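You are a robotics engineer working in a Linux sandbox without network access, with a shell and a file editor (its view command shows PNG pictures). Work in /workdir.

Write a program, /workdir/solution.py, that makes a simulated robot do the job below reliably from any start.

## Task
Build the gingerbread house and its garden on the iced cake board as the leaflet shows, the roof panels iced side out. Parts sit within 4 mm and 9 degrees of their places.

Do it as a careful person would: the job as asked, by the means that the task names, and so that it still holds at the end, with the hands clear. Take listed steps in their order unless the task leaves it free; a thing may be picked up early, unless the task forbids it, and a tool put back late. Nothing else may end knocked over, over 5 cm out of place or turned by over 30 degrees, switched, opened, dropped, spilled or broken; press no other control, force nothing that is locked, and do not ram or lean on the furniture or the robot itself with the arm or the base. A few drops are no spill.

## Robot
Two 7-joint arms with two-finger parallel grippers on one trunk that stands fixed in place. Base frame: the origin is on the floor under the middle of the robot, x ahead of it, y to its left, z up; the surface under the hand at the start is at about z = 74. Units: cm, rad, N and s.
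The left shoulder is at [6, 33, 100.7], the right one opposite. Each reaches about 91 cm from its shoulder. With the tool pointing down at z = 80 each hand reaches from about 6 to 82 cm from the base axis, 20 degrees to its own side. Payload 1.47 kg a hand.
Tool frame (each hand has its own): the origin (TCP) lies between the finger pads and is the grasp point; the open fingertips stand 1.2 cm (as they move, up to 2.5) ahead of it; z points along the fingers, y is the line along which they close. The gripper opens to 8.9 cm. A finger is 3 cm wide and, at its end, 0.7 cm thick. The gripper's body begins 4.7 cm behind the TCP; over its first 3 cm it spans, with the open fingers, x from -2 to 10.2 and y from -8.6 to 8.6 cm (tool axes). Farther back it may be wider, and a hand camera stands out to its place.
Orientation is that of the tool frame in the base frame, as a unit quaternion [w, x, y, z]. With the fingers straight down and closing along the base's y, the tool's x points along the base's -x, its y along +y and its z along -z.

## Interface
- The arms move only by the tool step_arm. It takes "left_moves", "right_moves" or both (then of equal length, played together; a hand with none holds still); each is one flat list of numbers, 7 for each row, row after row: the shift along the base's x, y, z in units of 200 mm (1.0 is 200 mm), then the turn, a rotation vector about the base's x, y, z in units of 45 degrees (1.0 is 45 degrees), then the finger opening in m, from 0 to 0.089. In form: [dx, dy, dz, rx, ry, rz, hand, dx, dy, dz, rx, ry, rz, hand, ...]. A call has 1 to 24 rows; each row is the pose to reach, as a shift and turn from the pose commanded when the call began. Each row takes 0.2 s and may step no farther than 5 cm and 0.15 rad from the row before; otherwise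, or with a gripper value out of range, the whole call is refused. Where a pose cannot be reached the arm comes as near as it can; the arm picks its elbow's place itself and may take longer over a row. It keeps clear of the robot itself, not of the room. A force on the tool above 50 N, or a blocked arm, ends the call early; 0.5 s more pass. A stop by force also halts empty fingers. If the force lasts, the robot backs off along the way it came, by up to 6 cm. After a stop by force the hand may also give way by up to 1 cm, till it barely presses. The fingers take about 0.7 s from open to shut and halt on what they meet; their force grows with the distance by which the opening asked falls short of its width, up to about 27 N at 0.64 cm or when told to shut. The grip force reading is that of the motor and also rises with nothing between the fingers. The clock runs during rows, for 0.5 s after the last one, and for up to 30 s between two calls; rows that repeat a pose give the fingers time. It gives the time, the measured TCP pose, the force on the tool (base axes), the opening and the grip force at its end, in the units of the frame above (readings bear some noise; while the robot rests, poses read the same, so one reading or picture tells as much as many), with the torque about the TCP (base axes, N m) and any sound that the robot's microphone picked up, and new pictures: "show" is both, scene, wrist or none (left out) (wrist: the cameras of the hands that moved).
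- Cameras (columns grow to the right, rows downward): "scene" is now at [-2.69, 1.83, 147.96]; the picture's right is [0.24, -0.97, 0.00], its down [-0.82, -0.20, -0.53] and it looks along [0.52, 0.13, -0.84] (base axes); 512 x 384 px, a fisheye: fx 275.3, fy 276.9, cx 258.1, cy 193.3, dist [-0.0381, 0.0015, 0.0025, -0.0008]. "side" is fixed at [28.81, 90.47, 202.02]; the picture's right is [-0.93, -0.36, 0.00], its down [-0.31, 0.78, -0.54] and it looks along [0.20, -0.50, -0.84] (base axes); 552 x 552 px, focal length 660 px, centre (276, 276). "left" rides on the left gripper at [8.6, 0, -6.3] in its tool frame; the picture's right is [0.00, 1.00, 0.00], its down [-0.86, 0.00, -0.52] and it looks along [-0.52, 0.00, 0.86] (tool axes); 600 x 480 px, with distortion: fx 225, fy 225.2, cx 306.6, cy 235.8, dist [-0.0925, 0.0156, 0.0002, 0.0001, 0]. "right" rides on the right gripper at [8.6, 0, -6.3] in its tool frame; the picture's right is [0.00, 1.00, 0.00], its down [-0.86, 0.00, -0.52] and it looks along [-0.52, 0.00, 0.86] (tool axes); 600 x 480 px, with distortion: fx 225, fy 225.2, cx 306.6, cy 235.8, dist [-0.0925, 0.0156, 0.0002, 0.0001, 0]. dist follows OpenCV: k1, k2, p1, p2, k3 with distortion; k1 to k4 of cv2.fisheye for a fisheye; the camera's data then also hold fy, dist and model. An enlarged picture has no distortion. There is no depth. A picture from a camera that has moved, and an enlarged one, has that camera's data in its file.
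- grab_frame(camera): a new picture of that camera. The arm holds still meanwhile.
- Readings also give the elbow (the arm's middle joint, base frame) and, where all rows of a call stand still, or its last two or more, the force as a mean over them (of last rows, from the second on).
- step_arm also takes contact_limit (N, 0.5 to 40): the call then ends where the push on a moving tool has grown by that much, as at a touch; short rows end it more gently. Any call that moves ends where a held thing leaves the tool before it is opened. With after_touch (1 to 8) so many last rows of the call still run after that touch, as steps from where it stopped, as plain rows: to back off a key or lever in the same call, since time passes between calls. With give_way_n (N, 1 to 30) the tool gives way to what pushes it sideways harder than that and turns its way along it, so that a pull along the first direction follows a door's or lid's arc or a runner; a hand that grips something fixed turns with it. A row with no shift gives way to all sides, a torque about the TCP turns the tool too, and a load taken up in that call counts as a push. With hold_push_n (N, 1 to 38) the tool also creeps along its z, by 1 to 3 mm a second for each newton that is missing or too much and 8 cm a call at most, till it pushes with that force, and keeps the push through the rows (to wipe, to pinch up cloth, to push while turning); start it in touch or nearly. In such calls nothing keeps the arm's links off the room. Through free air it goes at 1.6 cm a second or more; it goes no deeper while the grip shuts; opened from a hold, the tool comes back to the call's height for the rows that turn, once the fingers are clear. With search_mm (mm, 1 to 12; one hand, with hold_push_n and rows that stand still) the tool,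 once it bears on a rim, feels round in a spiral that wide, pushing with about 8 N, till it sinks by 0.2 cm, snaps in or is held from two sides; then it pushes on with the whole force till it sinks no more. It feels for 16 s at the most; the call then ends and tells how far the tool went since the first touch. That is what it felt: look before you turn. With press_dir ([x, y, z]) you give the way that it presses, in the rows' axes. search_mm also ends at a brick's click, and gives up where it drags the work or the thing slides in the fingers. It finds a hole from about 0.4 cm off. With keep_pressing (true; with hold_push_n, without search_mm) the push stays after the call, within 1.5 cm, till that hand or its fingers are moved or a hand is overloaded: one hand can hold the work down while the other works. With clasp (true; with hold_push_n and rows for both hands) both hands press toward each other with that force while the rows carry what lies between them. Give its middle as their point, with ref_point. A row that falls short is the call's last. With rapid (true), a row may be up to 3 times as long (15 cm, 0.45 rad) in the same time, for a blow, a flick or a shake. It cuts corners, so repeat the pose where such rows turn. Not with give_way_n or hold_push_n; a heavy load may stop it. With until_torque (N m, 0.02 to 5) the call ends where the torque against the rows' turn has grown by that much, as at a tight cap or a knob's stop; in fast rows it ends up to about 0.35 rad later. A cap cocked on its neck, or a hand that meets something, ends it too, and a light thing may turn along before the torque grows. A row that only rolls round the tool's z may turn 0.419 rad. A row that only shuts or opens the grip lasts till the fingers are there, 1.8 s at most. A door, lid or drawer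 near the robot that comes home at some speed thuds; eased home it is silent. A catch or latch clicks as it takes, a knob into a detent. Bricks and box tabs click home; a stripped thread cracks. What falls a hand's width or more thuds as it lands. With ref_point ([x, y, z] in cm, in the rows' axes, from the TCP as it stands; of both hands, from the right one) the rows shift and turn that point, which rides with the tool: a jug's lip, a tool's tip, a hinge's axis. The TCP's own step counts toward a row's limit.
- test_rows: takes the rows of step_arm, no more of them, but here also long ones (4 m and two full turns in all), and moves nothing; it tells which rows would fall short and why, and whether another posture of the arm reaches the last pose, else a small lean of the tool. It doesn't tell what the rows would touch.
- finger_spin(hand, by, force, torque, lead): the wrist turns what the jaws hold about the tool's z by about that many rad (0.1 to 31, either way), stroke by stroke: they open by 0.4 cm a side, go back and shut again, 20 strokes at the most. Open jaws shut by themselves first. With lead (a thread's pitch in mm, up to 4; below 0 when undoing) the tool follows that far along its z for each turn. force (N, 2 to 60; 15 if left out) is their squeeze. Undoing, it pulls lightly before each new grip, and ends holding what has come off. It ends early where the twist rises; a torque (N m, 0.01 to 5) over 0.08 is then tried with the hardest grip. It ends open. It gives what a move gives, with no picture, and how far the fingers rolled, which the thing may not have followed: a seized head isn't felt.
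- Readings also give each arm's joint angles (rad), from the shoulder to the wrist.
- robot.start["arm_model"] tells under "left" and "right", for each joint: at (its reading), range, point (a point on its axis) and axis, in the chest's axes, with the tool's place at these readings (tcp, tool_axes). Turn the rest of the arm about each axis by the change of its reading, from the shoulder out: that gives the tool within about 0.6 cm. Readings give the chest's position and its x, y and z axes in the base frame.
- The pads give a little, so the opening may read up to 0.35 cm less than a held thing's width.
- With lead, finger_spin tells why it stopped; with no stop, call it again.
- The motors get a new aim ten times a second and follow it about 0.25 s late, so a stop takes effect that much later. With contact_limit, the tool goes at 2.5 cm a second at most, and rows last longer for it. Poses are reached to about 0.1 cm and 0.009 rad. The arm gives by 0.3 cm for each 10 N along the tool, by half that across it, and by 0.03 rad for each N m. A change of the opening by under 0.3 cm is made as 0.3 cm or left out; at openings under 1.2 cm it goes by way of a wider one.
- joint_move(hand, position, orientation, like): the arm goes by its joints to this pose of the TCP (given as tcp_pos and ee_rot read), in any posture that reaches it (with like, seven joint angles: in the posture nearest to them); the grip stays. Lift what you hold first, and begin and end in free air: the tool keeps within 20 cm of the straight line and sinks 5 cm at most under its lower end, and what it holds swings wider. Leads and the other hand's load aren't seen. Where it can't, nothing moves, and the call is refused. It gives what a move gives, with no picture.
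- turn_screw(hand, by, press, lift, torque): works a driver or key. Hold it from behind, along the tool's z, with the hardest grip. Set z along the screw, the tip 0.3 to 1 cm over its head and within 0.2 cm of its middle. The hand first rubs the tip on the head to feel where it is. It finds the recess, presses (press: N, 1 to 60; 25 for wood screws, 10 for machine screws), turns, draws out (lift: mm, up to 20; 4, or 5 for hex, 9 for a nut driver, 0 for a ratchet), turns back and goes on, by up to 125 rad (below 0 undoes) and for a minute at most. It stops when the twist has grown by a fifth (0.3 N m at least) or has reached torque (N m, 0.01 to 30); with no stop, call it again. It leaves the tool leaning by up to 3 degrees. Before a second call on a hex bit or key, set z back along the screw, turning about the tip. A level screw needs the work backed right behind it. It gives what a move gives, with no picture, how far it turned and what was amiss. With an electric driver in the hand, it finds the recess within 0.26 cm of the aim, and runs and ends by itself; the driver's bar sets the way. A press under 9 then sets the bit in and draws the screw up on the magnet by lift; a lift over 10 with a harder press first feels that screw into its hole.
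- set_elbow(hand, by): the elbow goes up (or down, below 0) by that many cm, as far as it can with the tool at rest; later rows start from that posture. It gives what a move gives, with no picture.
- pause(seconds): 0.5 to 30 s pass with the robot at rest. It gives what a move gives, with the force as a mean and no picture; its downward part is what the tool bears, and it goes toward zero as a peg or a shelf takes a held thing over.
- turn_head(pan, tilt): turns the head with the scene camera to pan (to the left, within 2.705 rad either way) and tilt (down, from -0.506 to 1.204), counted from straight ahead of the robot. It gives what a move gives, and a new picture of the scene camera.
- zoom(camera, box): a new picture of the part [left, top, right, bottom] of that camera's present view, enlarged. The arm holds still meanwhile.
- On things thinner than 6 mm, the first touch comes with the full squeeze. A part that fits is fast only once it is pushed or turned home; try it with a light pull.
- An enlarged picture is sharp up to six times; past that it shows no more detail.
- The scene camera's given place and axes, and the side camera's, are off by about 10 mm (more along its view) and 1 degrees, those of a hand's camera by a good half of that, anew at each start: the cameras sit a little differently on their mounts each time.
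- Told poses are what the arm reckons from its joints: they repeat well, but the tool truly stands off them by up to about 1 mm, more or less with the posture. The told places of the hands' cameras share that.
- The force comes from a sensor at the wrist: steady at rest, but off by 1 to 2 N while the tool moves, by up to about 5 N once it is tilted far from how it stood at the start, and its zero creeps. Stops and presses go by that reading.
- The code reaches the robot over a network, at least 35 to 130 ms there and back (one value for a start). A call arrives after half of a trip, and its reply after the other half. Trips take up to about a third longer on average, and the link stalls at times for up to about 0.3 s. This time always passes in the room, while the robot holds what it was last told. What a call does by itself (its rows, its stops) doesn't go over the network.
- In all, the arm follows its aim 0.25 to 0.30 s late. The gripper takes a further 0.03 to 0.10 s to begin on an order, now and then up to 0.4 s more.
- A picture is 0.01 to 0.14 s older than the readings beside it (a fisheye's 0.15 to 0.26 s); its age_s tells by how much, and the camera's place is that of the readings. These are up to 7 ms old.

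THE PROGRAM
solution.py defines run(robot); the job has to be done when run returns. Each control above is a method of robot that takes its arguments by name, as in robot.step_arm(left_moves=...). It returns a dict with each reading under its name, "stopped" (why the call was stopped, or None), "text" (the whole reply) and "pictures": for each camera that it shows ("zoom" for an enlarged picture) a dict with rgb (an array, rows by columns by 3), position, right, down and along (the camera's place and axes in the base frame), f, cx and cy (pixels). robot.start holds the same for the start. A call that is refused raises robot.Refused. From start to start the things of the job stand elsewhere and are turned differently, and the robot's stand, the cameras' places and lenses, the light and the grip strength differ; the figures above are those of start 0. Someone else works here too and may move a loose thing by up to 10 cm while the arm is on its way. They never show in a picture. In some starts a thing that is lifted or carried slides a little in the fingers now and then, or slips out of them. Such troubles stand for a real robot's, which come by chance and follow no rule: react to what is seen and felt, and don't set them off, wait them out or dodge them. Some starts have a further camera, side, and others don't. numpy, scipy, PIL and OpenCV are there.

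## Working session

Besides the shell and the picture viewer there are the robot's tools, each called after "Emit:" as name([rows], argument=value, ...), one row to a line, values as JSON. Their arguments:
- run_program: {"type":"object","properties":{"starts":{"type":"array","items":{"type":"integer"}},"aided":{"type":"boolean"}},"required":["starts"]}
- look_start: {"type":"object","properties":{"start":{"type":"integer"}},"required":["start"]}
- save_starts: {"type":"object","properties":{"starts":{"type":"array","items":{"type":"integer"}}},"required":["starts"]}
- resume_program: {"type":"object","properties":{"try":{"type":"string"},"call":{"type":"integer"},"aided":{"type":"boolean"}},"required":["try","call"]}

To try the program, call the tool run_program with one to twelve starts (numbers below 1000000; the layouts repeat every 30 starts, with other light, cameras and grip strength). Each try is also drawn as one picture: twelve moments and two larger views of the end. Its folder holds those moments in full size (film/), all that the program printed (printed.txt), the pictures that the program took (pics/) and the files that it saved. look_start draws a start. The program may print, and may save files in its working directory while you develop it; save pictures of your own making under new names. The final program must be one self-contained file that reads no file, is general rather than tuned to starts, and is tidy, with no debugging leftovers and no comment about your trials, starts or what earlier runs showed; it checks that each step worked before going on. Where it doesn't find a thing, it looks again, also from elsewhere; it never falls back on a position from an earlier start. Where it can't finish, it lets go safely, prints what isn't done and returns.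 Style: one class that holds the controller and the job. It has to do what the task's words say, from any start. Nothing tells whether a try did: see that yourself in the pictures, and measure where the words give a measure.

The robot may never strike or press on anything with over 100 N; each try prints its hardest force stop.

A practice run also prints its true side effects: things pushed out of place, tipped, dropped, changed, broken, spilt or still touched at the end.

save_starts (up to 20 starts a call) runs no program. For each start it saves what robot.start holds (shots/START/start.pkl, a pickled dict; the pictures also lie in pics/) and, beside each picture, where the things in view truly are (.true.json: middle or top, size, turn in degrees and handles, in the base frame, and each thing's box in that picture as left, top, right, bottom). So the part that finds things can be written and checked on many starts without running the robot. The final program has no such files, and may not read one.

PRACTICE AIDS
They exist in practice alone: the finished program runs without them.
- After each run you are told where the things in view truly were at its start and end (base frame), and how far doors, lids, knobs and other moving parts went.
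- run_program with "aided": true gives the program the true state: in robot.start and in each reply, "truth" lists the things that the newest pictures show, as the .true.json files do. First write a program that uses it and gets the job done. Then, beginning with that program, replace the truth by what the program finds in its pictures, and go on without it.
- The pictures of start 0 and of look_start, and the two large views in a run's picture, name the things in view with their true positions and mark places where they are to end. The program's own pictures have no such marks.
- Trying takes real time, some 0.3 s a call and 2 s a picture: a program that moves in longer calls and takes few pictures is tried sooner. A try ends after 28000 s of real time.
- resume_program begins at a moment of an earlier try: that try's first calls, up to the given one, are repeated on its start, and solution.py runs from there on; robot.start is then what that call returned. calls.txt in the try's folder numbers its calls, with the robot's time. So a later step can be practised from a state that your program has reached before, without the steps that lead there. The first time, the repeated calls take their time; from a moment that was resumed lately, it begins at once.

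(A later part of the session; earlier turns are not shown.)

```bash
cd /workdir; ls; ls src; wc -l src/*; cat runs/042_start24/log.txt | head -150
```

```text
dev
pics
runs
shots
solution.py
src
start0
a_geometry.py
b_models.py
c_vision.py
d_head.py
e_move.py
f_see.py
g_ready.py
h_layout.py
j_panels.py
k_loose.py
l_handle.py
m_job.py
z_dev.py
   131 src/a_geometry.py
   180 src/b_models.py
   126 src/c_vision.py
   123 src/d_head.py
   205 src/e_move.py
   317 src/f_see.py
    84 src/g_ready.py
   159 src/h_layout.py
   202 src/j_panels.py
   172 src/k_loose.py
   293 src/l_handle.py
    83 src/m_job.py
   103 src/z_dev.py
  2178 total
   strength 22.1
   fit board v[5] reach 2.0 support 0.97 moved [ 0.58 -0.03 -0.25  0.06 -0.33 -0.62]  true-belief [-0.2   0.19  0.25] yaw -0.4 tilt 0
   fit board v[5] reach 2.0 support 0.40 moved [-0.01 -0.71 -0.18  0.18  0.16 -0.56]  true-belief [0.12 8.77 0.15] yaw -0.4 tilt 0
   fit house rack v[13] reach 2.0 support 0.80 moved [ 0.21 -0.37 -0.64  0.72 -0.52  1.65] 
   fit house rack v[13] reach 2.0 support 0.40 moved [-0.22 -0.26 -0.49 -0.74  1.15  1.4 ] 
   fit garden rack v[5] reach 2.0 support 0.89 moved [ 0.47 -0.32 -0.67  0.48  0.66  1.  ] 
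   fit garden rack v[5] reach 2.0 support 0.32 moved [ 0.33 -0.25 -0.81 -0.33 -0.36  0.98] 
   fit board v[16] reach 0.6 support 0.92 moved [-0.46  0.35 -0.48  0.36 -0.54 -0.3 ]  true-belief [ 0.27 -0.15  0.48] yaw -0.1 tilt 0
   mount left 1 [-0.14  0.29 -0.18 -0.5  -0.03  0.35] 0.8  true-belief [ 0.39 -0.07  0.  ] yaw -0.1 tilt 0
   fit board v[19] reach 0.6 support 0.99 moved [ 0.34  0.09 -0.17  0.1  -0.04  0.05]  true-belief [ 0.05 -0.16  0.17] yaw -0.1 tilt 0
   mount left 2 [-0.07  0.21 -0.39 -0.45 -0.    0.36] 0.8  true-belief [ 0.14 -0.01  0.  ] yaw -0.1 tilt 0
   fit board v[21] reach 0.6 support 0.92 moved [ 0.09  0.08  0.01 -0.03 -0.06 -0.01]  true-belief [ 0.05 -0.09 -0.01] yaw -0.1 tilt 0
   mount left 3 [-0.09  0.19 -0.42 -0.44 -0.01  0.4 ] 0.9  true-belief [ 0.1  -0.02  0.  ] yaw -0.1 tilt 0
   fit board v[23] reach 0.6 support 0.95 moved [-0.09  0.03  0.04 -0.09 -0.06  0.  ]  true-belief [ 0.19 -0.05 -0.04] yaw -0.1 tilt 0
   mount left 4 [-0.12  0.18 -0.43 -0.47  0.03  0.38] 1.3  true-belief [ 0.11 -0.02  0.  ] yaw -0.1 tilt 0
   fit board v[26] reach 0.6 support 0.89 moved [ 0.13  0.04  0.03  0.08 -0.01  0.  ]  true-belief [-0.02 -0.06 -0.03] yaw -0.1 tilt 0
   mount left 5 [-0.16  0.17 -0.44 -0.48  0.04  0.36] 1.4  true-belief [ 0.07 -0.02  0.  ] yaw -0.1 tilt 0
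   fit house rack v[29] reach 0.6 support 0.71 moved [-0.09 -0.4  -0.12 -0.23  0.04 -0.42] 
   fit board v[33] reach 0.6 support 0.99 moved [ 0.53  0.17 -0.17  0.24  0.23  0.33]  true-belief [-0.47 -0.19  0.17] yaw -0.5 tilt 0
   mount right 1 [ 0.05  0.03 -0.11 -0.06  0.31  0.04] 0.5  true-belief [-0.54 -0.11  0.  ] yaw -0.5 tilt 0
   fit board v[35] reach 0.6 support 0.97 moved [-0.15 -0.16 -0.39  0.2   0.08  0.01]  true-belief [-0.38  0.06  0.39] yaw -0.5 tilt 0
   mount right 2 [-0.14  0.42 -0.11 -0.16  0.24  0.25] 0.7  true-belief [-0.11  0.11  0.  ] yaw -0.3 tilt 0
   fit board v[38] reach 0.6 support 0.95 moved [-0.13  0.2  -0.03 -0.13  0.03  0.06]  true-belief [ 0.02 -0.09  0.03] yaw -0.3 tilt 0
   mount right 3 [-0.22  0.37 -0.17 -0.19  0.19  0.29] 0.6  true-belief [-0.06 -0.    0.  ] yaw -0.2 tilt 0
   fit board v[40] reach 0.6 support 0.99 moved [-0.02  0.02  0.04  0.17  0.14 -0.  ]  true-belief [-0.04 -0.02 -0.04] yaw -0.2 tilt 0
   mount right 4 [-0.22  0.38 -0.16 -0.15  0.14  0.31] 0.9  true-belief [-0.06 -0.01  0.  ] yaw -0.2 tilt 0
   fit board v[43] reach 0.6 support 0.96 moved [-0.   -0.01 -0.02 -0.02  0.09 -0.04]  true-belief [-0.06  0.    0.02] yaw -0.2 tilt 0
   mount right 5 [-0.21  0.38 -0.16 -0.16  0.15  0.31] 1.0  true-belief [-0.06 -0.    0.  ] yaw -0.2 tilt 0
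   fit garden rack v[45] reach 0.6 support 0.73 moved [ 0.06 -0.47 -0.31 -0.15 -0.06 -0.29] 
== #45 t=138 cpu=38 real=177 surveyed
   layout [('board', array([-4.5, -3. ,  0. ])), ('house rack', array([-10.5,  -1.5,   0. ]))]
   fit board v[48] reach 0.6 support 0.98 moved [-0.    0.02 -0.01  0.17  0.11  0.02]  true-belief [-0.06 -0.02  0.01] yaw -0.2 tilt 0
   pinch -0.25 [-0.5, -0.1, 2.3]
   slid [2.1, 1.5, -1.6] -0.1799999999999926
   fit board v[58] reach 0.6 support 0.98 moved [ 0.03  0.04 -0.03  0.3   0.12  0.29]  true-belief [ 0.01 -0.04  0.01] yaw 0.3 tilt 0
   fit house rack v[62] reach 0.6 support 0.76 moved [-0.16  0.04 -0.08  0.01  0.3   0.01] 
   #65 stopped: stopped in row 9 (left hand): the force on the tool changed by as much as was asked; the c
   pinch -0.1700000000000017 [-0.5, 0.5, 0.5]
   slid [2.7, 0.6, -6.2] -0.13000000000000966
   fit house rack v[73] reach 0.6 support 0.71 moved [-0.03  0.02 -0.19 -0.16  0.14  0.03] 
== #73 t=201 cpu=45 real=281 arranged
   plan 3.1 left [47.5  50.19 75.  ] ypr [-90.89   0.     0.  ] [0.  0.  5.7] ypr [180.   0. 180.]
   fit house rack v[75] reach 0.6 support 0.76 moved [ 0.11 -0.06 -0.15 -0.05  0.   -0.02] 
   coverage 0.99  true-belief [-0.12  0.06  0.  ] yaw -0.1 tilt 0
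   servo 1x [-0.04 -0.01  0.01 -0.33 -0.32 -0.01]
   gripped 0 0.6 27.1
   hover 0.6 26.9  true-belief [-0.08 -0.02 -0.05] yaw -0.4 tilt 0
   fit board v[83] reach 0.6 support 0.98 moved [-0.11 -0.05  0.   -0.04  0.07 -0.11]  true-belief [ 0.12  0.   -0.  ] yaw 0.4 tilt 0
   servo 3x [ 0.01 -0.02  0.02  0.1  -0.12  0.17]
   sank [-0.06  0.02 -0.01  0.12  0.1   0.17] 0.01 [-0.9, 0.8, 2.5]  true-belief [-0.1  -0.05 -0.01] yaw -0.4 tilt 0
   fit board v[93] reach 0.6 support 0.97 moved [-0.01 -0.    0.   -0.01  0.06  0.02]  true-belief [ 0.12  0.01 -0.  ] yaw 0.4 tilt 0
   fit wall v[93] reach 0.5 support 0.83 moved [ 0.04  0.04 -0.03 -0.05  0.8  -0.63]  TRUE [-0.05 -0.02 -0.  ] true-belief [-0.13 -0.1   0.03] yaw 1.0 tilt 0
   verify wall 0.83 0.8 False  TRUE [-0.05 -0.02 -0.  ] true-belief [-0.13 -0.1   0.03] yaw 1.0 tilt 0
   misplacement [ 0.08  0.05 -0.03] 1.0
== #93 t=241 cpu=48 real=347 put wall
   plan 3.3 left [47.24 37.28 75.  ] ypr [-90.9   0.    0. ] [0.  0.  5.7] ypr [180.   0. 180.]
   fit house rack v[97] reach 0.6 support 0.70 moved [-0.05  0.04 -0.15 -0.19  0.26 -0.07] 
   coverage 0.95  true-belief [-0.06  0.03  0.  ] yaw -0.0 tilt 0
   servo 1x [-0.   -0.01  0.04  0.08  0.24 -0.  ]
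   gripped 0 0.65 27.5
   hover 0.65 27.3  true-belief [-0.04  0.02  0.06] yaw 0.1 tilt 1
   fit board v[105] reach 0.6 support 0.97 moved [-0.01 -0.03  0.02  0.06 -0.04  0.03]  true-belief [ 0.13  0.04 -0.02] yaw 0.3 tilt 0
   servo 3x [ 0.03 -0.06 -0.01 -0.12 -0.1  -0.12]
   #111 stopped: stopped in row 7 (left hand): the force on the tool changed by as much as was asked; the c
   sank [-0.   -0.05 -0.51  0.01  0.11  0.33] 0.51 [-1.4, 0.5, 1.9]  true-belief [-0.01  0.05 -0.01] yaw -0.3 tilt 0
   #112 stopped: stopped in row 4 (left hand): it sank and bears again, or is held from two sides; the comm
   searched [ 0.04 -0.11 -0.06  0.48 -1.08  0.1 ] 0.06 [-0.2, 0.2, 1.3]  true-belief [-0.    0.03  0.04] yaw 0.4 tilt 1
   fit board v[116] reach 0.6 support 0.96 moved [-0.01  0.03  0.02  0.03 -0.03 -0.02]  true-belief [ 0.14  0.01 -0.02] yaw 0.4 tilt 0
   fit wall v[116] reach 0.5 support 0.94 moved [ 0.06 -0.05 -0.09  0.05  0.22 -0.23]  TRUE [ 0.09 -0.03 -0.  ] true-belief [-0.07 -0.15  0.09] yaw 0.6 tilt 0
   verify wall 0.94 0.84 False  TRUE [ 0.09 -0.03 -0.  ] true-belief [-0.07 -0.15  0.09] yaw 0.6 tilt 0
   misplacement [ 0.07 -0.06 -0.09] 0.3
== #116 t=290 cpu=52 real=428 put wall
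   plan 0.9 left [65.38 43.43 75.  ] ypr [-90.98   0.     0.  ] [ 0.   0.  10.6] ypr [ -0.   0. 180.]
   fit house rack v[118] reach 0.6 support 0.73 moved [ 0.11  0.01 -0.12  0.21 -0.16  0.1 ] 
   coverage 0.93  true-belief [-0.17  0.01  0.  ] yaw -0.1 tilt 0
   servo 1x [ 0.01  0.04 -0.03  0.08 -0.08  0.1 ]
   gripped 0 0.65 27.5
   hover 0.65 27.7  true-belief [-0.11  0.07  0.01] yaw -0.4 tilt 0
   fit board v[126] reach 0.6 support 0.95 moved [-0.04  0.03 -0.04  0.15  0.05 -0.04]  true-belief [ 0.18 -0.02  0.04] yaw 0.4 tilt 0
   servo 3x [ 0.07 -0.01 -0.02 -0.07  0.09  0.16]
   sank [-0.03 -0.02 -0.02 -0.32  0.03  0.16] 0.02 [0.1, 0.4, 2.5]  true-belief [-0.09  0.02 -0.02] yaw -0.4 tilt 0
   fit board v[138] reach 0.6 support 0.97 moved [ 0.    0.02 -0.02  0.07  0.1   0.03]  true-belief [ 0.18 -0.05  0.03] yaw 0.4 tilt 0
   fit gable v[138] reach 0.5 support 0.95 moved [-0.03 -0.04 -0.05 -0.02  0.35 -0.26]  TRUE [-0.01  0.02 -0.  ] true-belief [0.11 0.   0.05] yaw -0.4 tilt 0
   verify gable 0.95 0.94 False  TRUE [-0.01  0.02 -0.  ] true-belief [0.11 0.   0.05] yaw -0.4 tilt 0
   misplacement [-0.01 -0.03 -0.05] 0.4
== #138 t=341 cpu=55 real=509 put gable
   plan 0.8 left [70.88 43.25 75.  ] ypr [-90.87   0.     0.  ] [ 0.   0.  10.6] ypr [ -0.   0. 180.]
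   fit house rack v[141] reach 0.6 support 0.82 moved [ 0.   -0.05 -0.12  0.   -0.04  0.02] 
   coverage 0.95  true-belief [-0.15  0.07  0.  ] yaw -0.1 tilt 0
   servo 1x [ 0.   -0.   -0.04  0.    0.    0.12]
   gripped 0 0.65 27.8
   hover 0.65 27.8  true-belief [-0.08  0.01  0.06] yaw -0.0 tilt 0
   fit board v[150] reach 0.6 support 0.95 moved [ 0.11 -0.02 -0.04  0.01 -0.04 -0.07]  true-belief [ 0.07 -0.03  0.04] yaw 0.4 tilt 0
   servo 1x [-0.    0.02  0.02 -0.01 -0.16 -0.05]
   #154 MOVED wall 1 [-0.2  -0.04  0.  ]
   sank [-0.   -0.04  0.02 -0.07  0.09 -0.05] -0.02 [0.6, 1.9, 0.6]  true-belief [-0.12  0.01  0.02] yaw 0.4 tilt 0
   fit board v[160] reach 0.6 support 0.96 moved [ 0.01 -0.02 -0.03  0.05 -0.12  0.04]  true-belief [ 0.06 -0.02  0.03] yaw 0.4 tilt 0
   fit gable v[160] reach 0.5 support 1.00 moved [-0.1   0.08 -0.04  0.48 -0.29 -0.17]  TRUE [-0.17  0.08 -0.  ] true-belief [0.   0.04 0.04] yaw 0.6 tilt 0
   verify gable 1.0 0.97 False  TRUE [-0.17  0.08 -0.  ] true-belief [0.   0.04 0.04] yaw 0.6 tilt 0
   misplacement [-0.12  0.04 -0.04] 0.6
== #160 t=393 cpu=58 real=590 put gable
== #160 t=393 cpu=58 real=590 end
```

```bash
cd /workdir; cat src/l_handle.py
```

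```text
    # ------------------------------------------------------------ taking parts and setting them down

    def squeeze(self, hand, part, width):
        """Shuts the fingers. Tells whether the part is between them.

        A gumdrop gets some 5 N in one go: more would dent it, and after a fainter touch the gripper tries again, hard.
        """
        if hand.gap > width + 0.9:
            self.grip(hand, width + 0.6)
        if not part.soft:
            return -0.4 < self.grip(hand, 0) - width < 0.2 + 0.1 * width
        for gap in width - 6.5 / self.strength - np.array([0.0, 0.2]):
            if self.grip(hand, gap) > width + 0.3:
                self.grip(hand, gap)
            if self.grip_force(hand) > 1.2 and self.opening(hand) > gap + 0.03:
                return True
            self.grip(hand, width + 0.6)
        return False

    def close_on(self, hand, part, grasp, width):
        """Lowers the open fingers over a part, shuts them and lifts it a little."""
        pose, gap = self.pose(part) @ grasp, hand.gap
        self.servo(hand, backed(pose, max(0, self.tool(hand)[2, 3] - pose[2, 3] - 2.5)), 0.08)
        self.feel(hand, pose, 4 if part.loose else 6, 0.35)
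        if norm((self.tool(hand) - pose)[:3, 3]) < 0.25 and self.squeeze(hand, part, width):
            seen = inv(self.tool(hand)) @ self.pose(part)
            part.on, part.local = hand, inv(grasp)
            part.local[[0, 2], 3] = seen[[0, 2], 3]
            log("   gripped", hand.gap, self.opening(hand), self.grip_force(hand))
            self.lift(hand, 2, stride=0.8)
            return
        log("   missed", six_of(inv(pose) @ self.tool(hand)), self.opening(hand), self.grip_force(hand))
        self.grip(hand, gap)
        self.glide(hand, backed(self.tool(hand), 5), stride=1.5)
        part.loose = True
        raise Trouble(f"the {part.name} did not come between the fingers")

    def pick(self, part, plan):
        """Looks once more from above a part, and takes it."""
        hand = plan.hand
        hand.gap = plan.gap
        self.travel(hand, self.within_reach(hand, backed(self.pose(part) @ plan.grasp, 7)), rest=2)
        if not part.loose:
            view = self.confirm(part.rack, hand)
        else:
            view = self.snap(hand, np.vstack([self.extent(part) + 1.5 * way for way in grid((-1, 1), (-1, 1), (0,))]))
        if part.soft:
            stands = self.pose(part)[2, 2] > 0.7
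            self.fit(part, [view], (0.5, 0.5, 0, 0, 0, 0) if stands else (0, 0.5, 0.5, 10, 0, 0), 0.5)
        elif part.name == "candy stick":
            self.fit(part, [view], (0.2, 0.2 if part.loose else 0.05, 0, 0, 0, 0.3), 0.3)
        elif part.loose:
            flat = abs(self.pose(part)[2, 1]) > 0.7
            self.fit(part, [view], (0.2, 0, 0.2, 0, 1, 0) if flat else (0.1, 0.2, 0, 0, 0, 1), 0.3)
        log("   coverage", round(self.coverage(part, [view]), 2), self.compare(part))
        if self.coverage(part, [view]) < 0.3:
            self.lose(part)
            raise Trouble(f"the {part.name} is not where it was")
        self.close_on(hand, part, plan.grasp, plan.width)

    def let_go(self, hand, gap):
        """Opens the fingers a little, and draws them off along themselves."""
        self.grip(hand, gap)
        self.glide(hand, self.tool(hand) @ frame(z=-3.5), stride=0.6)
        self.lift(hand, 3.5, rest=2)

    def ferry(self, part, avoid=None):
        """Brings a loose part to a free and handy spot of the table, and stands it up there if it can."""
        handy = np.array([45.0, self.middle(part)[1] / 2 if part.soft else 15 * part.rack.hand.side, TABLE])
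        free = self.free_table(part, handy, avoid)
        plan = self.plan_gumdrop(part, free.points, 0.25, (0, 15, 30)) if part.soft else self.plan_turning(part, free)
        if part.soft and plan.cost == np.inf:
            plan = self.plan_gumdrop(part, free.points, 0.1, ())
        part.stuck = plan.cost == np.inf
        if part.stuck:
            raise OutOfReach(f"no way to take the {part.name}")
        log("   ferry", round(plan.cost, 1), plan.hand.name, plan.gap, pose_text(plan.grasp), pose_text(plan.place))
        hand = plan.hand
        self.pick(part, plan)
        goal = plan.place @ inv(part.local)
        self.travel(hand, self.within_reach(hand, raised(goal, 4)), rest=2)
        self.feel(hand, raised(goal, -0.05 if part.soft else -0.2), 3, 0.15)
        log("   set down", self.tool(hand)[2, 3] - goal[2, 3], self.compare(part))
        self.attach(part, None, plan.rest)
        self.let_go(hand, plan.gap)

    def stand(self, hand, part):
        """Stands the held part upright on a free spot of the table close by, and opens the fingers."""
        here, foot = self.tool(hand), -part.bodies[0][0].verts[:, 2].min()
        free = self.free_table(part, here[:3, 3])
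        places = shifted(TURNS, free.points[:, None]) if part.soft else self.laid_out(part, frame(z=foot), free)
        poses = places.reshape(-1, 4, 4) @ inv(part.local)
        detour = (norm((poses - here)[:, :2, 3], axis=1) / 15
                  + abs(self.wrist(hand, poses).twist - self.wrist(hand, here).twist) / 120)
        cost, goal = self.easiest(hand, poses, 2.0, self.relief(), detour)
        if cost == np.inf:
            raise Trouble(f"no room to stand the {part.name}")
        self.travel(hand, self.within_reach(hand, raised(goal, 4.5)), rest=2)
        self.feel(hand, raised(goal, -0.3), 3, 0.15)
        log("   stood at", self.tool(hand)[2, 3] - goal[2, 3], round(cost, 1), self.compare(part))
        self.attach(part, None, level(self.pose(part), TABLE + foot))
        part.loose = True
        self.grip(hand, min(self.opening(hand) + 1.15, 8.9))

    def release(self):
        """Puts down whatever the hands hold: upright on a free spot, or else right below."""
        for hand in self.hands:
            part = self.load(hand)
            if part is not None:
                with contextlib.suppress(Trouble):
                    self.stand(hand, part)
                if self.held(part):
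                    self.feel(hand, raised(self.tool(hand), TABLE - self.tool(hand)[2, 3]), 3, 0.4)
                    self.lose(part)
                self.let_go(hand, max(hand.gap, min(self.opening(hand) + 0.4, 8.9)))

    def regrip(self, hand, part):
        """Takes a panel anew that may have slid in the fingers."""
        grasp = inv(part.local)
        self.stand(hand, part)
        turn, lean = 180 * round(heading(-grasp[:3, 0]) / 180), np.degrees(np.arcsin(-grasp[2, 0]))
        self.close_on(hand, part, hand_pose(0, 0, part.grip, turn, lean), part.width)

    def check_icing(self, hand, part):
        """Looks at a face of a standing roof panel, and notes which way round the panel stands."""
        face = apply(self.pose(part), grid(np.arange(-4, 4.1, 0.1), (0,), np.arange(4.5, 7.5, 0.1)))
        hand.gap = 3.0
        for side in (-1, 1):
            normal = side * self.pose(part)[:3, 1]
            sides = heading(normal) - heading(hand.shoulder - face.mean(0)) + np.array([0, 25, -25])
            pose = next(self.vantages(hand, face.mean(0) + 0.9 * normal, 18, (35, 45, 55), sides), None)
            if pose is not None:
                view = self.look_from(hand, pose, face.mean(0), 8)
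                pixels = project(view, apply(self.eye(view), face + normal * THICK / 2))
                if sample(np.float32(self.coloured(view, "brown")), pixels).mean() < 0.45:
                    break
                pattern = np.ptp(np.percentile(sample(view.logs, pixels) @ (-1, 0, 1), (25, 90)))
                log("   icing", side, pattern, view.n)
                if (pattern > 0.25) != (side < 0):
                    part.local = part.local @ frame(yaw=180)
                return
        if not part.loose:
            self.inspect(part.rack, hand)
        part.loose = True
        raise Trouble("the roof panel's faces are not to be seen")

    def sink(self, hand, part, goal, way):
        """Lowers the held part into its place, and feels for that on a rim. Tells whether it may be let go."""
        def left_over():
            return (self.tool(hand) - goal)[:3, 3] @ way

        start, hooked = shifted(goal, (part.entry + 0.4) * way), part.name == "roof panel"
        if not self.feel(hand, start, 5, 0.35):
            self.servo(hand, start)
            self.feel(hand, shifted(goal, -(0.04 if part.soft else 0.1) * way), 3 if part.soft or hooked else 7, 0.14)
        log("   sank", six_of(inv(goal) @ self.tool(hand)), round(left_over(), 2), self.state[hand.name + "_contact_force"], self.compare(part))
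        if hooked:
            return left_over() < part.entry
        if part.soft or part.name == "candy stick":
            return True
        if part.entry == RAIL and 0.35 < left_over() < RAIL + 0.25:
            self.play(hand, np.eye(4), [np.eye(4)] * 4, hold_push_n=3, search_mm=5, press_dir=[0, 0, -1])
            log("   searched", six_of(inv(goal) @ self.tool(hand)), round(left_over(), 2), self.state[hand.name + "_contact_force"], self.compare(part))
        return left_over() < (0.35 if part.entry == RAIL else 1.0)

    def settle(self, hand, gumdrop, pose):
        """Goes back to a gumdrop whose edge has caught on its ring, and moves it the way that it leans."""
        goal = shifted(pose, 0.12 * unit(self.pose(gumdrop)[:3, 2] * (1, 1, 0)))
        self.glide(hand, pose @ frame(z=-3.5))
        self.feel(hand, pose, 3, 0.3)
        if self.squeeze(hand, gumdrop, gumdrop.width):
            self.servo(hand, raised(goal, 0.1), 0.03)
            self.feel(hand, raised(goal, -0.1), 2, 0.07)

    def verify(self, part, views, leeway=1):
        """Whether pictures of the board show a part in its place. If not, the part counts as loose."""
        results = []
        for along in (0, -0.8, 0.8, -1.6, 1.6) if part.name in ON_RIDGE else (0,):
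            self.attach(part, self.board, self.board.local @ part.place @ frame(x=along))
            support = self.fit(part, views, (0.3, 0.3, 0.1, 5, 5, 0) if part.soft else (0.4, 0.2, 0.2, 3, 3, 3), 0.5)
            results.append((support, self.coverage(part, views), part.local))
        support, coverage, part.local = max(results, key=lambda result: result[0] + result[1])
        hidden = sum(len(self.edge_marks(view, part, 0.1).points) for view in views) < 20
        log("   verify", part.name, round(support, 2), round(coverage, 2), hidden, self.compare(part))
        part.loose = coverage < 0.3 or not (hidden or support > 0.35 and self.seated(part, leeway))
        return not part.loose

    def push(self, part, off):
        """Pushes a roof panel or the stick along the ridge by the end that stands out, if a hand gets there."""
        roof, outward = part.name == "roof panel", np.sign(off) * part.place[:3, 0]
        aside = (abs(off) + 1.0) * outward
        end = apply(part.place, (0, 0, 2.0 * roof)) + part.bodies[-1][0].verts[:, 0].max() * outward
        starts = np.array([hand_pose(*end + 1.55 * outward + aside, turn, 0, roll) @ frame(z=0.9 * roof - 2.6)
                           for turn in (90, 270) for roll in ((0, -15, 15, -30, 30) if roof else (0,))])
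        relief = self.relief()
        cost, start, hand = min(((*self.easiest(hand, self.board.local @ starts, 0, relief), hand)
                                 for hand in self.hands), key=lambda option: option[0])
        log("   push", round(off, 2), round(cost, 1), hand.name)
        if cost < np.inf:
            hand.gap = 0
            self.travel(hand, self.within_reach(hand, raised(start, 7)), rest=2)
            start = inv(self.board.local) @ start
            self.confirm(self.board, hand)
            if not self.feel(hand, self.board.local @ start, 3, 0.3):
                self.feel(hand, self.board.local @ shifted(start, -aside), 4, 0.1)
                log("   pushed", six_of(inv(self.board.local @ shifted(start, -aside)) @ self.tool(hand)), self.compare(part))
                self.glide(hand, self.board.local @ start, stride=0.6)
            self.lift(hand, 7, stride=1.5)

    def centre(self, part):
        """Looks down on a roof panel or the stick, and brings it to the middle of the ridge if it is off."""
        for bound in (0.22, 0.32, 0.38):
            point = apply(self.board.local @ part.place, part.cloud.mean(0)) * (1, 1, 0) + (0, 0, TABLE + 9)
            view = self.look_at(self.free_hands(point)[0], point, 13, 17)
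            if not (self.track(self.board, view) and self.verify(part, [view], 1.5)):
                part.loose = True
                break
            off = self.misplacement(part)[0][0]
            if abs(off) < bound:
                return
            self.push(part, off)
        part.loose = True
        raise Trouble(f"the {part.name} is not on the middle of the ridge")

    def put(self, hand, part, place):
        """Sets the held part into its place on the board and lets go, unless it does not go in."""
        def goal():
            return self.board.local @ place @ inv(part.local)

        def hover():
            mouth, rise = shifted(goal(), part.entry * way), max(3.5, 7 - part.entry)
            return self.within_reach(hand, mouth @ frame(z=-rise) if part.soft else raised(mouth, rise))

        way = (self.board.local @ place)[:3, 2] if part.name == "roof panel" else np.array([0.0, 0.0, 1.0])
        self.travel(hand, hover(), rest=2)
        log("   hover", self.opening(hand), self.grip_force(hand), self.compare(part))
        self.confirm(self.board, hand)
        if part.soft:
            self.fit(part, [self.snap(hand, self.extent(part))], (0.1, 0.1, 0.05, 3, 3, 0), 0.3)
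        if not self.sink(hand, part, goal(), way):
            self.glide(hand, shifted(self.tool(hand), 1.5 * way), hover(), stride=1.0)
            self.regrip(hand, part)
            raise Trouble(f"the {part.name} did not go into its place")
        self.attach(part, self.board, self.board.local @ part.place)
        part.loose = True
        for tries_left in (2, 1, 0):
            pose = self.tool(hand)
            self.let_go(hand, part.width + {"roof panel": 0.6, "candy stick": 0.5}.get(part.name, 1.0))
            view = self.confirm(self.board, hand)
            if part.soft:
                view, wide = self.snap(hand, self.extent(part)), view
                view.camera = wide.camera
            if self.verify(part, [view]):
                return
            caught = part.soft and norm(self.misplacement(part)[0]) < 0.4 and self.coverage(part, [view]) > 0.85
            if not (caught and tries_left):
                raise Trouble(f"the {part.name} does not sit in its place")
            self.settle(hand, part, pose)

    def fetch(self, part):
        """Takes a part so that it can go into its place, by way of the table if need be.

        Gives the plan for it, or nothing if the part turns out to sit in its place.
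        """
        for attempt in range(4):
            if part.loose:
                self.find(part)
                if self.seated(part):
                    return None
            plan = self.plan_placing(part)
            if plan.cost < np.inf and part.name == "roof panel":
                self.check_icing(plan.hand, part)
                plan = self.plan_placing(part)
            if plan.cost < np.inf and not (part.soft and plan.onward > 3 and attempt == 0 and not part.stuck):
                log("   plan", round(plan.cost, 1), plan.hand.name, pose_text(self.pose(part)), pose_text(plan.grasp))
                self.pick(part, plan)
                return plan
            if not part.loose or attempt and self.pose(part)[2, 2] > 0.98:
                break
            self.ferry(part)
        raise OutOfReach(f"no way to bring the {part.name} to its place")

    def install(self, part):
        """Brings a part to its place."""
        if self.held(part) and self.opening(part.on) > part.width + 1:
            self.release()
        plan = None if self.held(part) else self.fetch(part)
        if self.held(part):
            cost, place = self.choose_place(part.on, part, inv(part.local), self.relief())
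            if cost == np.inf and plan is None:
                raise OutOfReach(f"no way to place the {part.name}")
            self.put(part.on, part, place if cost < np.inf else inv(self.board.local) @ plan.place)
```

```bash
cd /workdir; cat runs/041_start24/printed.txt; sed -n 118,260p runs/041_start24/calls.txt | cut -c1-260
```

```text
Setback: the gable did not go into its place.
Setback: the gable did not go into its place.
Setback: the gable did not go into its place.
Setback: the gable did not go into its place.
Setback: the gable did not go into its place.
Setback: the gable did not go into its place.
Setback: the gable did not go into its place.
Setback: the gable did not go into its place.
Gave up: the gable did not go into its place.
Not done: gable, gable, roof panel, roof panel, candy stick, tree foot, tree foot, tree top, tree top, yellow gumdrop, red gumdrop, purple gumdrop, orange gumdrop, fence, fence, man, man.
118 302.9 s step_arm
119 306.3 s step_arm
120 307.5 s step_arm
121 308.7 s step_arm
122 310.5 s step_arm
123 316.2 s step_arm
124 321.6 s step_arm
125 323.2 s step_arm
126 323.3 s zoom
127 326.1 s step_arm
128 327.3 s step_arm
129 328.5 s step_arm
130 329.7 s step_arm
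131 333.7 s step_arm
132 335.9 s step_arm
133 338.9 s step_arm
134 344.1 s step_arm
135 348.1 s step_arm
136 350.8 s step_arm
137 352.0 s step_arm
138 353.4 s step_arm
139 354.6 s step_arm
140 355.6 s step_arm
141 356.7 s step_arm
142 358.0 s step_arm
143 359.6 s step_arm
144 360.9 s set_elbow
145 366.2 s step_arm
146 366.2 s zoom
147 369.1 s step_arm
148 370.3 s step_arm
149 371.4 s step_arm
150 372.7 s step_arm
151 376.7 s step_arm
152 380.2 s step_arm
153 383.4 s step_arm
154 388.9 s step_arm
155 392.9 s step_arm
156 396.9 s step_arm
157 398.1 s step_arm
158 399.3 s step_arm
159 400.3 s step_arm
160 401.5 s step_arm
161 402.7 s step_arm
162 404.3 s step_arm
163 409.9 s step_arm
164 410.0 s zoom
165 412.9 s step_arm
166 414.1 s step_arm
167 418.1 s step_arm
168 421.5 s step_arm
169 424.7 s step_arm
170 429.8 s step_arm
171 433.8 s step_arm
172 438.3 s step_arm
173 439.5 s step_arm
174 440.7 s step_arm
175 441.7 s step_arm
176 442.9 s step_arm
177 444.1 s step_arm
178 445.7 s step_arm
179 450.9 s step_arm
180 450.9 s zoom
181 453.8 s step_arm
182 455.0 s step_arm
183 456.2 s step_arm
184 457.4 s step_arm
185 461.4 s step_arm
186 465.1 s step_arm
187 468.3 s step_arm
188 473.5 s step_arm
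189 477.5 s step_arm
190 481.6 s step_arm
191 482.8 s step_arm
192 484.0 s step_arm
193 484.9 s step_arm
194 486.1 s step_arm
195 487.3 s step_arm
196 488.9 s step_arm
197 494.3 s step_arm
198 494.4 s zoom
199 497.3 s step_arm
200 498.5 s step_arm
201 499.6 s step_arm
202 500.8 s step_arm
203 504.9 s step_arm
204 508.4 s step_arm
205 511.6 s step_arm
206 517.1 s step_arm
207 521.1 s step_arm
208 525.1 s step_arm
209 526.3 s step_arm
210 527.5 s step_arm
211 528.7 s step_arm
212 529.7 s step_arm
213 530.9 s step_arm
214 532.0 s step_arm
215 533.6 s step_arm
216 539.3 s step_arm
217 539.3 s zoom
218 542.2 s step_arm
219 543.4 s step_arm
220 544.7 s step_arm
221 548.7 s step_arm
222 552.4 s step_arm
223 555.6 s step_arm
224 560.9 s step_arm
225 564.9 s step_arm
226 568.8 s step_arm
227 570.0 s step_arm
228 571.2 s step_arm
229 572.2 s step_arm
230 573.4 s step_arm
231 574.6 s step_arm
232 576.2 s step_arm
233 581.6 s step_arm
234 581.7 s zoom
235 584.6 s step_arm
236 585.8 s step_arm
237 587.0 s step_arm
238 588.2 s step_arm
239 592.2 s step_arm
240 595.3 s step_arm
241 598.5 s step_arm
242 603.9 s step_arm
243 607.9 s step_arm
244 611.8 s step_arm
245 613.1 s step_arm
246 614.3 s step_arm
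247 615.3 s step_arm
248 616.5 s step_arm
249 617.6 s step_arm
250 619.3 s step_arm
251 624.9 s step_arm
252 625.0 s zoom
253 627.9 s step_arm
254 629.1 s step_arm
255 630.3 s step_arm
256 634.3 s step_arm
257 638.0 s step_arm
258 641.2 s step_arm
259 646.2 s step_arm
260 650.3 s step_arm
```

```bash
cd /workdir; cat src/b_models.py; cat src/m_job.py
```

```text
# ---------------------------------------------------------------- what the things look like

TABLE = 74.0
ICING = 1.4     # the board's top, above the table
DECK = 1.0      # a rack's top, above the table
THICK = 0.7     # every panel
RAIL = 0.6      # the height of the rails on the board

# Logarithms of red, green and blue, counted from those of the table.
COLOURS = {name: np.float32(logs) for name, logs in {
    "table": (0.0, 0.0, 0.0), "icing": (0.4, 0.25, 0.1), "rail": (-0.25, -0.2, -0.15),
    "rack": (-0.32, -0.42, -0.48), "brown": (-0.3, -0.82, -1.25), "green": (-0.93, -0.64, -1.09),
    "red": (-0.05, -1.02, -1.05), "orange": (0.07, -0.53, -1.09), "yellow": (0.15, -0.15, -1.12),
    "purple": (-0.43, -1.0, -0.47)}.items()}


def block(x, y, z, pose=np.eye(4)):
    """A box between the given bounds."""
    outline = [(x[0], z[0]), (x[1], z[0]), (x[1], z[1]), (x[0], z[1])]
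    return prism(outline, abs(y[1] - y[0]), pose @ frame(y=np.mean(y)))


def slot(pose, length, height, runs=None):
    """The rails round a panel's foot. runs gives length and middle of each piece of a broken side."""
    def rail(span, where):
        side = [(0.19, 0), (0.19, height - 0.06), (0.13, height)]
        return prism(side + [(-x, z) for x, z in side[::-1]], span, pose @ where)

    return ([rail(span, frame(x, s * 0.585, yaw=90)) for span, x in runs or [(length, 0)] for s in (-1, 1)]
            + [rail(1.5, frame(s * (length + 0.38) / 2)) for s in (-1, 1)])


def flat_kind(outline, bodies, **features):
    """A kind of part that is known by its outline. Its cloud is a spread of points within that."""
    outline = np.float32(outline)
    low, high = outline.min(0), outline.max(0)
    area = cv2.contourArea(outline)
    spread = grid(*(np.linspace(a + 0.2, b - 0.2, int((b - a) / np.sqrt(area / 70)) + 1) for a, b in zip(low, high)))
    cloud = np.insert([point for point in spread if cv2.pointPolygonTest(outline, point, False) > 0], 1, 0, axis=1)
    return Record(bodies=bodies, cloud=cloud, area=area, size=norm(high - low), soft=False, **features)


def panel(colour, grip, entry, span, half, stands=(0,)):
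    """A panel, from the right half of its outline.

    grip is the height at which the TCP holds it, entry how far it sinks into its place.
    span tells how it can be held edge to edge: the height, the turn of the hand, the width and the opening.
    stands are the turns in its own plane at which it stays upright on the table.
    """
    outline = half + [(-x, z) for x, z in half[::-1] if x > 0]
    return flat_kind(outline, [(mesh(prism(outline, THICK)), colour)], grip=grip, entry=entry, width=THICK,
                     spans=[span], stands=stands, foot=2 * max(x for x, z in half if z == 0))


def candy_stick():
    along = frame(pitch=90)
    bands = [lathe([(0.55, x - 0.4), (0.55, x + 0.4)], along) for x in np.arange(-3, 4) * 1.57]
    bodies = [(mesh(*bands), "red"), (mesh(lathe([(0.54, -5.5), (0.54, 5.5)], along)), "icing")]
    return flat_kind([(5.2, -0.55), (5.2, 0.55), (-5.2, 0.55), (-5.2, -0.55)], bodies,
                     grip=2.0, entry=1.0, width=1.1, spans=[], stands=(0,))


def gumdrop_kind(colour):
    shape = mesh(lathe([(0.895, 0.0), (0.84, 1.15), (0.65, 1.62), (0.3, 1.8)], n=24))
    return Record(bodies=[(shape, colour)], area=2.7, size=2.4, soft=True, entry=0.27, width=1.75)


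WAIST = 0.7     # the height on a gumdrop at which it is held
HEAD = [(1.03 * np.cos(a), 5.15 + 1.03 * np.sin(a)) for a in np.radians([-30, -5, 20, 45, 75])]
KINDS = {
    "wall": panel("brown", 5.7, RAIL, (3.2, 0, 6.4, 7.8),
                  [(5, 0), (5, 6.4), (4.22, 6.4), (4.02, 6.2), (4.02, 3.18), (3.18, 3.18), (3.18, 6.2), (2.98, 6.4)],
                  stands=(0, 90, -90)),
    "gable": panel("brown", 10.6, 6.4, (2.0, 90, 8.16, 8.32),
                   [(3.88, 0), (4.08, 0.2), (4.08, 3.22), (4.92, 3.22), (4.92, 0.2), (5.12, 0),
                    (6, 0), (6, 4.6), (7.2, 5.85), (6.65, 6.4), (6, 5.8), (0, 11.8)]),
    "roof panel": panel("brown", 8.3, 2.8, (4.2, 0, 8.4, 8.9), [(5.75, 0), (5.75, 8.4)], stands=(0, 180, 90, -90)),
    "candy stick": candy_stick(),
    "tree foot": panel("green", 4.6, RAIL, (2.6, 90, 4.0, 6.2),
                       [(2.6, 0), (1.6, 2.6), (2, 2.6), (1.05, 4.95), (0.62, 4.95), (0.42, 4.75), (0.42, 2.4)]),
    "tree top": panel("green", 7.8, 5.0, (2.6, 90, 4.0, 6.2),
                      [(0.42, 2.5), (0.42, 0.2), (0.62, 0), (2.6, 0), (1.6, 2.6), (2, 2.6), (1.15, 5), (1.5, 5),
                       (0.12, 7.55)]),
    "fence": panel("brown", 3.9, RAIL, (2.05, 90, 7.0, 8.2),
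                   [(3.5, 0), (3.5, 2.5), (2.8, 3.3), (2.1, 2.5), (1.4, 3.3), (0.7, 2.5), (0, 3.3)]),
    "man": panel("brown", 5.6, RAIL, (3.4, 90, 4.6, 6.0),
                 [(0, 1.55), (0.35, 0), (1.7, 0), (1.0, 2.95), (2.08, 2.9), (2.3, 3.4), (2.08, 3.95), (1.0, 4.27),
                  (0.55, 4.3)] + HEAD),
    **{f"{colour} gumdrop": gumdrop_kind(colour) for colour in ("yellow", "red", "purple", "orange")},
}
ON_RIDGE = ("roof panel", "candy stick")      # nothing guides these along the ridge
CARRIES = {"wall": "gable", "gable": "roof panel", "roof panel": "candy stick", "tree foot": "tree top"}


def on_board(x, y, yaw=0.0):
    return frame(x, y, ICING, yaw)


def on_rack(x, y):
    return frame(x, y, DECK)


def on_slope(side):
    """A roof panel's place: its lower edge in the gables' hooks, its iced side (-y) out."""
    return on_board(6 * side, 4.5, 90 * side) @ frame(z=5.8, roll=-45) @ frame(y=-THICK / 2)


# The leaflet's steps: kind of part, its rack, where it stands there, its place on the board.
LEAFLET = [
    *[("wall", "house rack", on_rack(6.4 * s, -11.5), on_board(4.5 * s, 4.5, 90)) for s in (-1, 1)],
    *[("gable", "house rack", on_rack(0, y), on_board(0, to)) for y, to in ((6.5, 8.1), (12, 0.9))],
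    *[("roof panel", "house rack", on_rack(0, y), on_slope(s)) for y, s in ((-5.5, -1), (0.3, 1))],
    ("candy stick", "house rack", frame(10.4, 3, DECK + 1.3, 90), frame(0, 4.5, ICING + 12.46, 90)),
    *[("tree foot", "garden rack", on_rack(5 * s, 6.5), on_board(11 * s, 4.5, 90)) for s in (-1, 1)],
    *[("tree top", "garden rack", on_rack(5 * s, 12), on_board(11 * s, 4.5)) for s in (-1, 1)],
    ("yellow gumdrop", None, None, on_board(-2.1, -4.3)),
    ("red gumdrop", None, None, on_board(2.1, -4.3)),
    ("purple gumdrop", None, None, on_board(-2.1, -8.9)),
    ("orange gumdrop", None, None, on_board(2.1, -8.9)),
    *[("fence", "garden rack", on_rack(5.5 * s, -4.5), on_board(9.2 * s, -9.2)) for s in (-1, 1)],
    *[("man", "garden rack", on_rack(5 * s, 1), on_board(7 * s, -4.5)) for s in (-1, 1)],
]


def board_bodies():
    ring = [(0.985, 0), (1.365, 0), (1.365, 0.21), (1.305, 0.27), (1.045, 0.27), (0.985, 0.21)]
    broken = {"wall": [(5.5, 0)], "tree foot": [(1.9, -1.7), (1.9, 1.7)]}
    rails = []
    for kind, _, _, place in LEAFLET:
        if kind in ("wall", "tree foot", "fence", "man"):
            rails += slot(place, KINDS[kind].foot + 0.11, RAIL, broken.get(kind))
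        elif "gumdrop" in kind:
            rails.append(lathe(ring, place, hollow=True))
    return [(mesh(block((-14.5, 14.5), (-11.2, 11.2), (0, ICING))), "icing"), (mesh(*rails), "rail")]


def rack_bodies(name):
    holders = [solid for kind, rack, home, _ in LEAFLET if rack == name and kind != "candy stick"
               for solid in slot(home, KINDS[kind].foot + 0.15, 0.95)]
    return [(mesh(block((-13, 13), (-15, 15), (DECK - 0.5, DECK))), "rack"), (mesh(*holders), "rack")]


def fingertip(gap):
    """How far the fingertips stand ahead of the TCP."""
    return np.interp(gap, (3.0, 5.0, 7.0, 8.9), (2.5, 2.3, 1.9, 1.2))


def hand_solids(gap):
    """The fingers, and all that is behind them, in the tool's frame."""
    a, tip = gap / 2, fingertip(gap)
    knuckle = 5.3 + 0.8 * a, np.interp(a, (0, 1.5, 2.5, 4.45), (-3.8, -4.6, -5.2, -7.0))
    link = [(a, tip - 3.8), (a + 1.6, tip - 4.1), knuckle, (5, knuckle[1] - 2.5), (a, -4.7)]
    fingers, rest = [], []
    for side in (frame(), frame(yaw=180)):
        fingers += [block((-1.6, 1.6), (a, a + 0.68), (tip - 3.8, tip), side),
                    block((-1.0, 1.0), (a + 0.68, a + 1.3), (tip - 4.2, tip - 0.85), side)]
        rest.append(prism(link, 2.6, side @ frame(yaw=90)))
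    rest += [prism([(-2.1, -4.6), (2.1, -4.6), (3.8, -16), (-3.8, -16)], 10.2),
             block((-5.5, -2.5), (-1.7, 1.7), (-11.9, -7.5))]
    return fingers, rest


CAMERA_BODY = [prism([(7.0, -7.7), (8.8, -6.0), (10.7, -8.5), (8.8, -9.7)], 4.0),
               prism([(3.4, -11.0), (7.6, -8.2), (8.4, -9.3), (3.4, -12.6)], 1.6)]
CAMERA = frame(8.6, 0, -6.3) @ frame(pitch=-31.14) @ frame(yaw=90)


def skin(shape, spacing=0.8):
    """Points along all edges of a shape."""
    ends = shape.verts[shape.edges[shape.edges[:, 0] < shape.edges[:, 1], :2]]
    points = np.vstack([np.linspace(a, b, int(norm(b - a) / spacing) + 2) for a, b in ends])
    return points[np.unique(np.rint(points * 4), axis=0, return_index=True)[1]]


@functools.cache
def hand_skin(gap):
    fingers, rest = hand_solids(gap)
    return skin(mesh(*fingers)), skin(mesh(*rest, *CAMERA_BODY))


    # ------------------------------------------------------------ the whole job

    def persist(self, step, *arguments):
        """Does a step, and begins it anew after a trouble."""
        trouble, least = None, 0
        for _ in range(8):
            try:
                if isinstance(trouble, OutOfReach) and step != self.arrange:
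                    self.arrange(least)
                    least = 3
                return step(*arguments)
            except (Trouble, self.robot.Refused) as error:
                trouble = error
                print(f"Setback: {trouble}.")
                log("TROUBLE", trouble)
                self.mark("trouble")
        raise Trouble(str(trouble))

    def review(self):
        """Looks the board over from several sides, and reopens the steps that no longer hold."""
        hand = self.free_hands(self.board.local[:3, 3])[0]
        hand.gap = 8.9
        self.inspect(self.board, hand)
        views = self.circle(hand, apply(self.board.local, (0, 0, ICING + 3)), 17, 24, (20, 35, 50), 3)
        if not views:
            raise Trouble("the board is not to be seen")
        for part in self.parts:
            part.done = self.verify(part, views, 2.2) and abs(self.misplacement(part)[0][0]) < 0.6
            part.loose = not part.done
            if part.done:
                part.local = part.place
        return all(part.done for part in self.parts)

    def finish(self, part):
        """Installs a part, unless that would mean pulling it out from under another."""
        if any(other.done and other.name == CARRIES.get(part.name) for other in self.parts):
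            self.find(part)
            if not self.seated(part):
                raise Trouble(f"the {part.name} has shifted under the parts on it")
        else:
            self.install(part)
        if part.name in ON_RIDGE:
            self.centre(part)
        self.attach(part, self.board, self.board.local @ part.place)
        part.done, part.loose = True, False

    def work(self):
        """Finds everything, brings it within reach, and builds."""
        self.persist(self.survey)
        self.mark("surveyed")
        self.persist(self.arrange)
        self.mark("arranged")
        self.build()

    def build(self):
        """Does the leaflet's steps in their order, till a last look shows that all of them hold."""
        for _ in range(4):
            for part in self.parts:
                if not part.done:
                    self.persist(self.finish, part)
                    self.mark("put " + part.name)
            if self.persist(self.review):
                if not self.drawn:
                    return
                self.persist(self.put_back)
                self.mark("back")
                if self.persist(self.review):
                    return

    def run(self):
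        """Does the job, takes the hands away, and tells what is left undone."""
        for step in (self.work, self.release, self.put_back, self.withdraw):
            try:
                step()
            except (Trouble, self.robot.Refused) as trouble:
                print(f"Gave up: {trouble}.")
        undone = [part.name for part in self.parts if not part.done]
        print(f"Not done: {', '.join(undone)}." if undone else "The house and its garden are built.")


def run(robot):
    Builder(robot).run()
```

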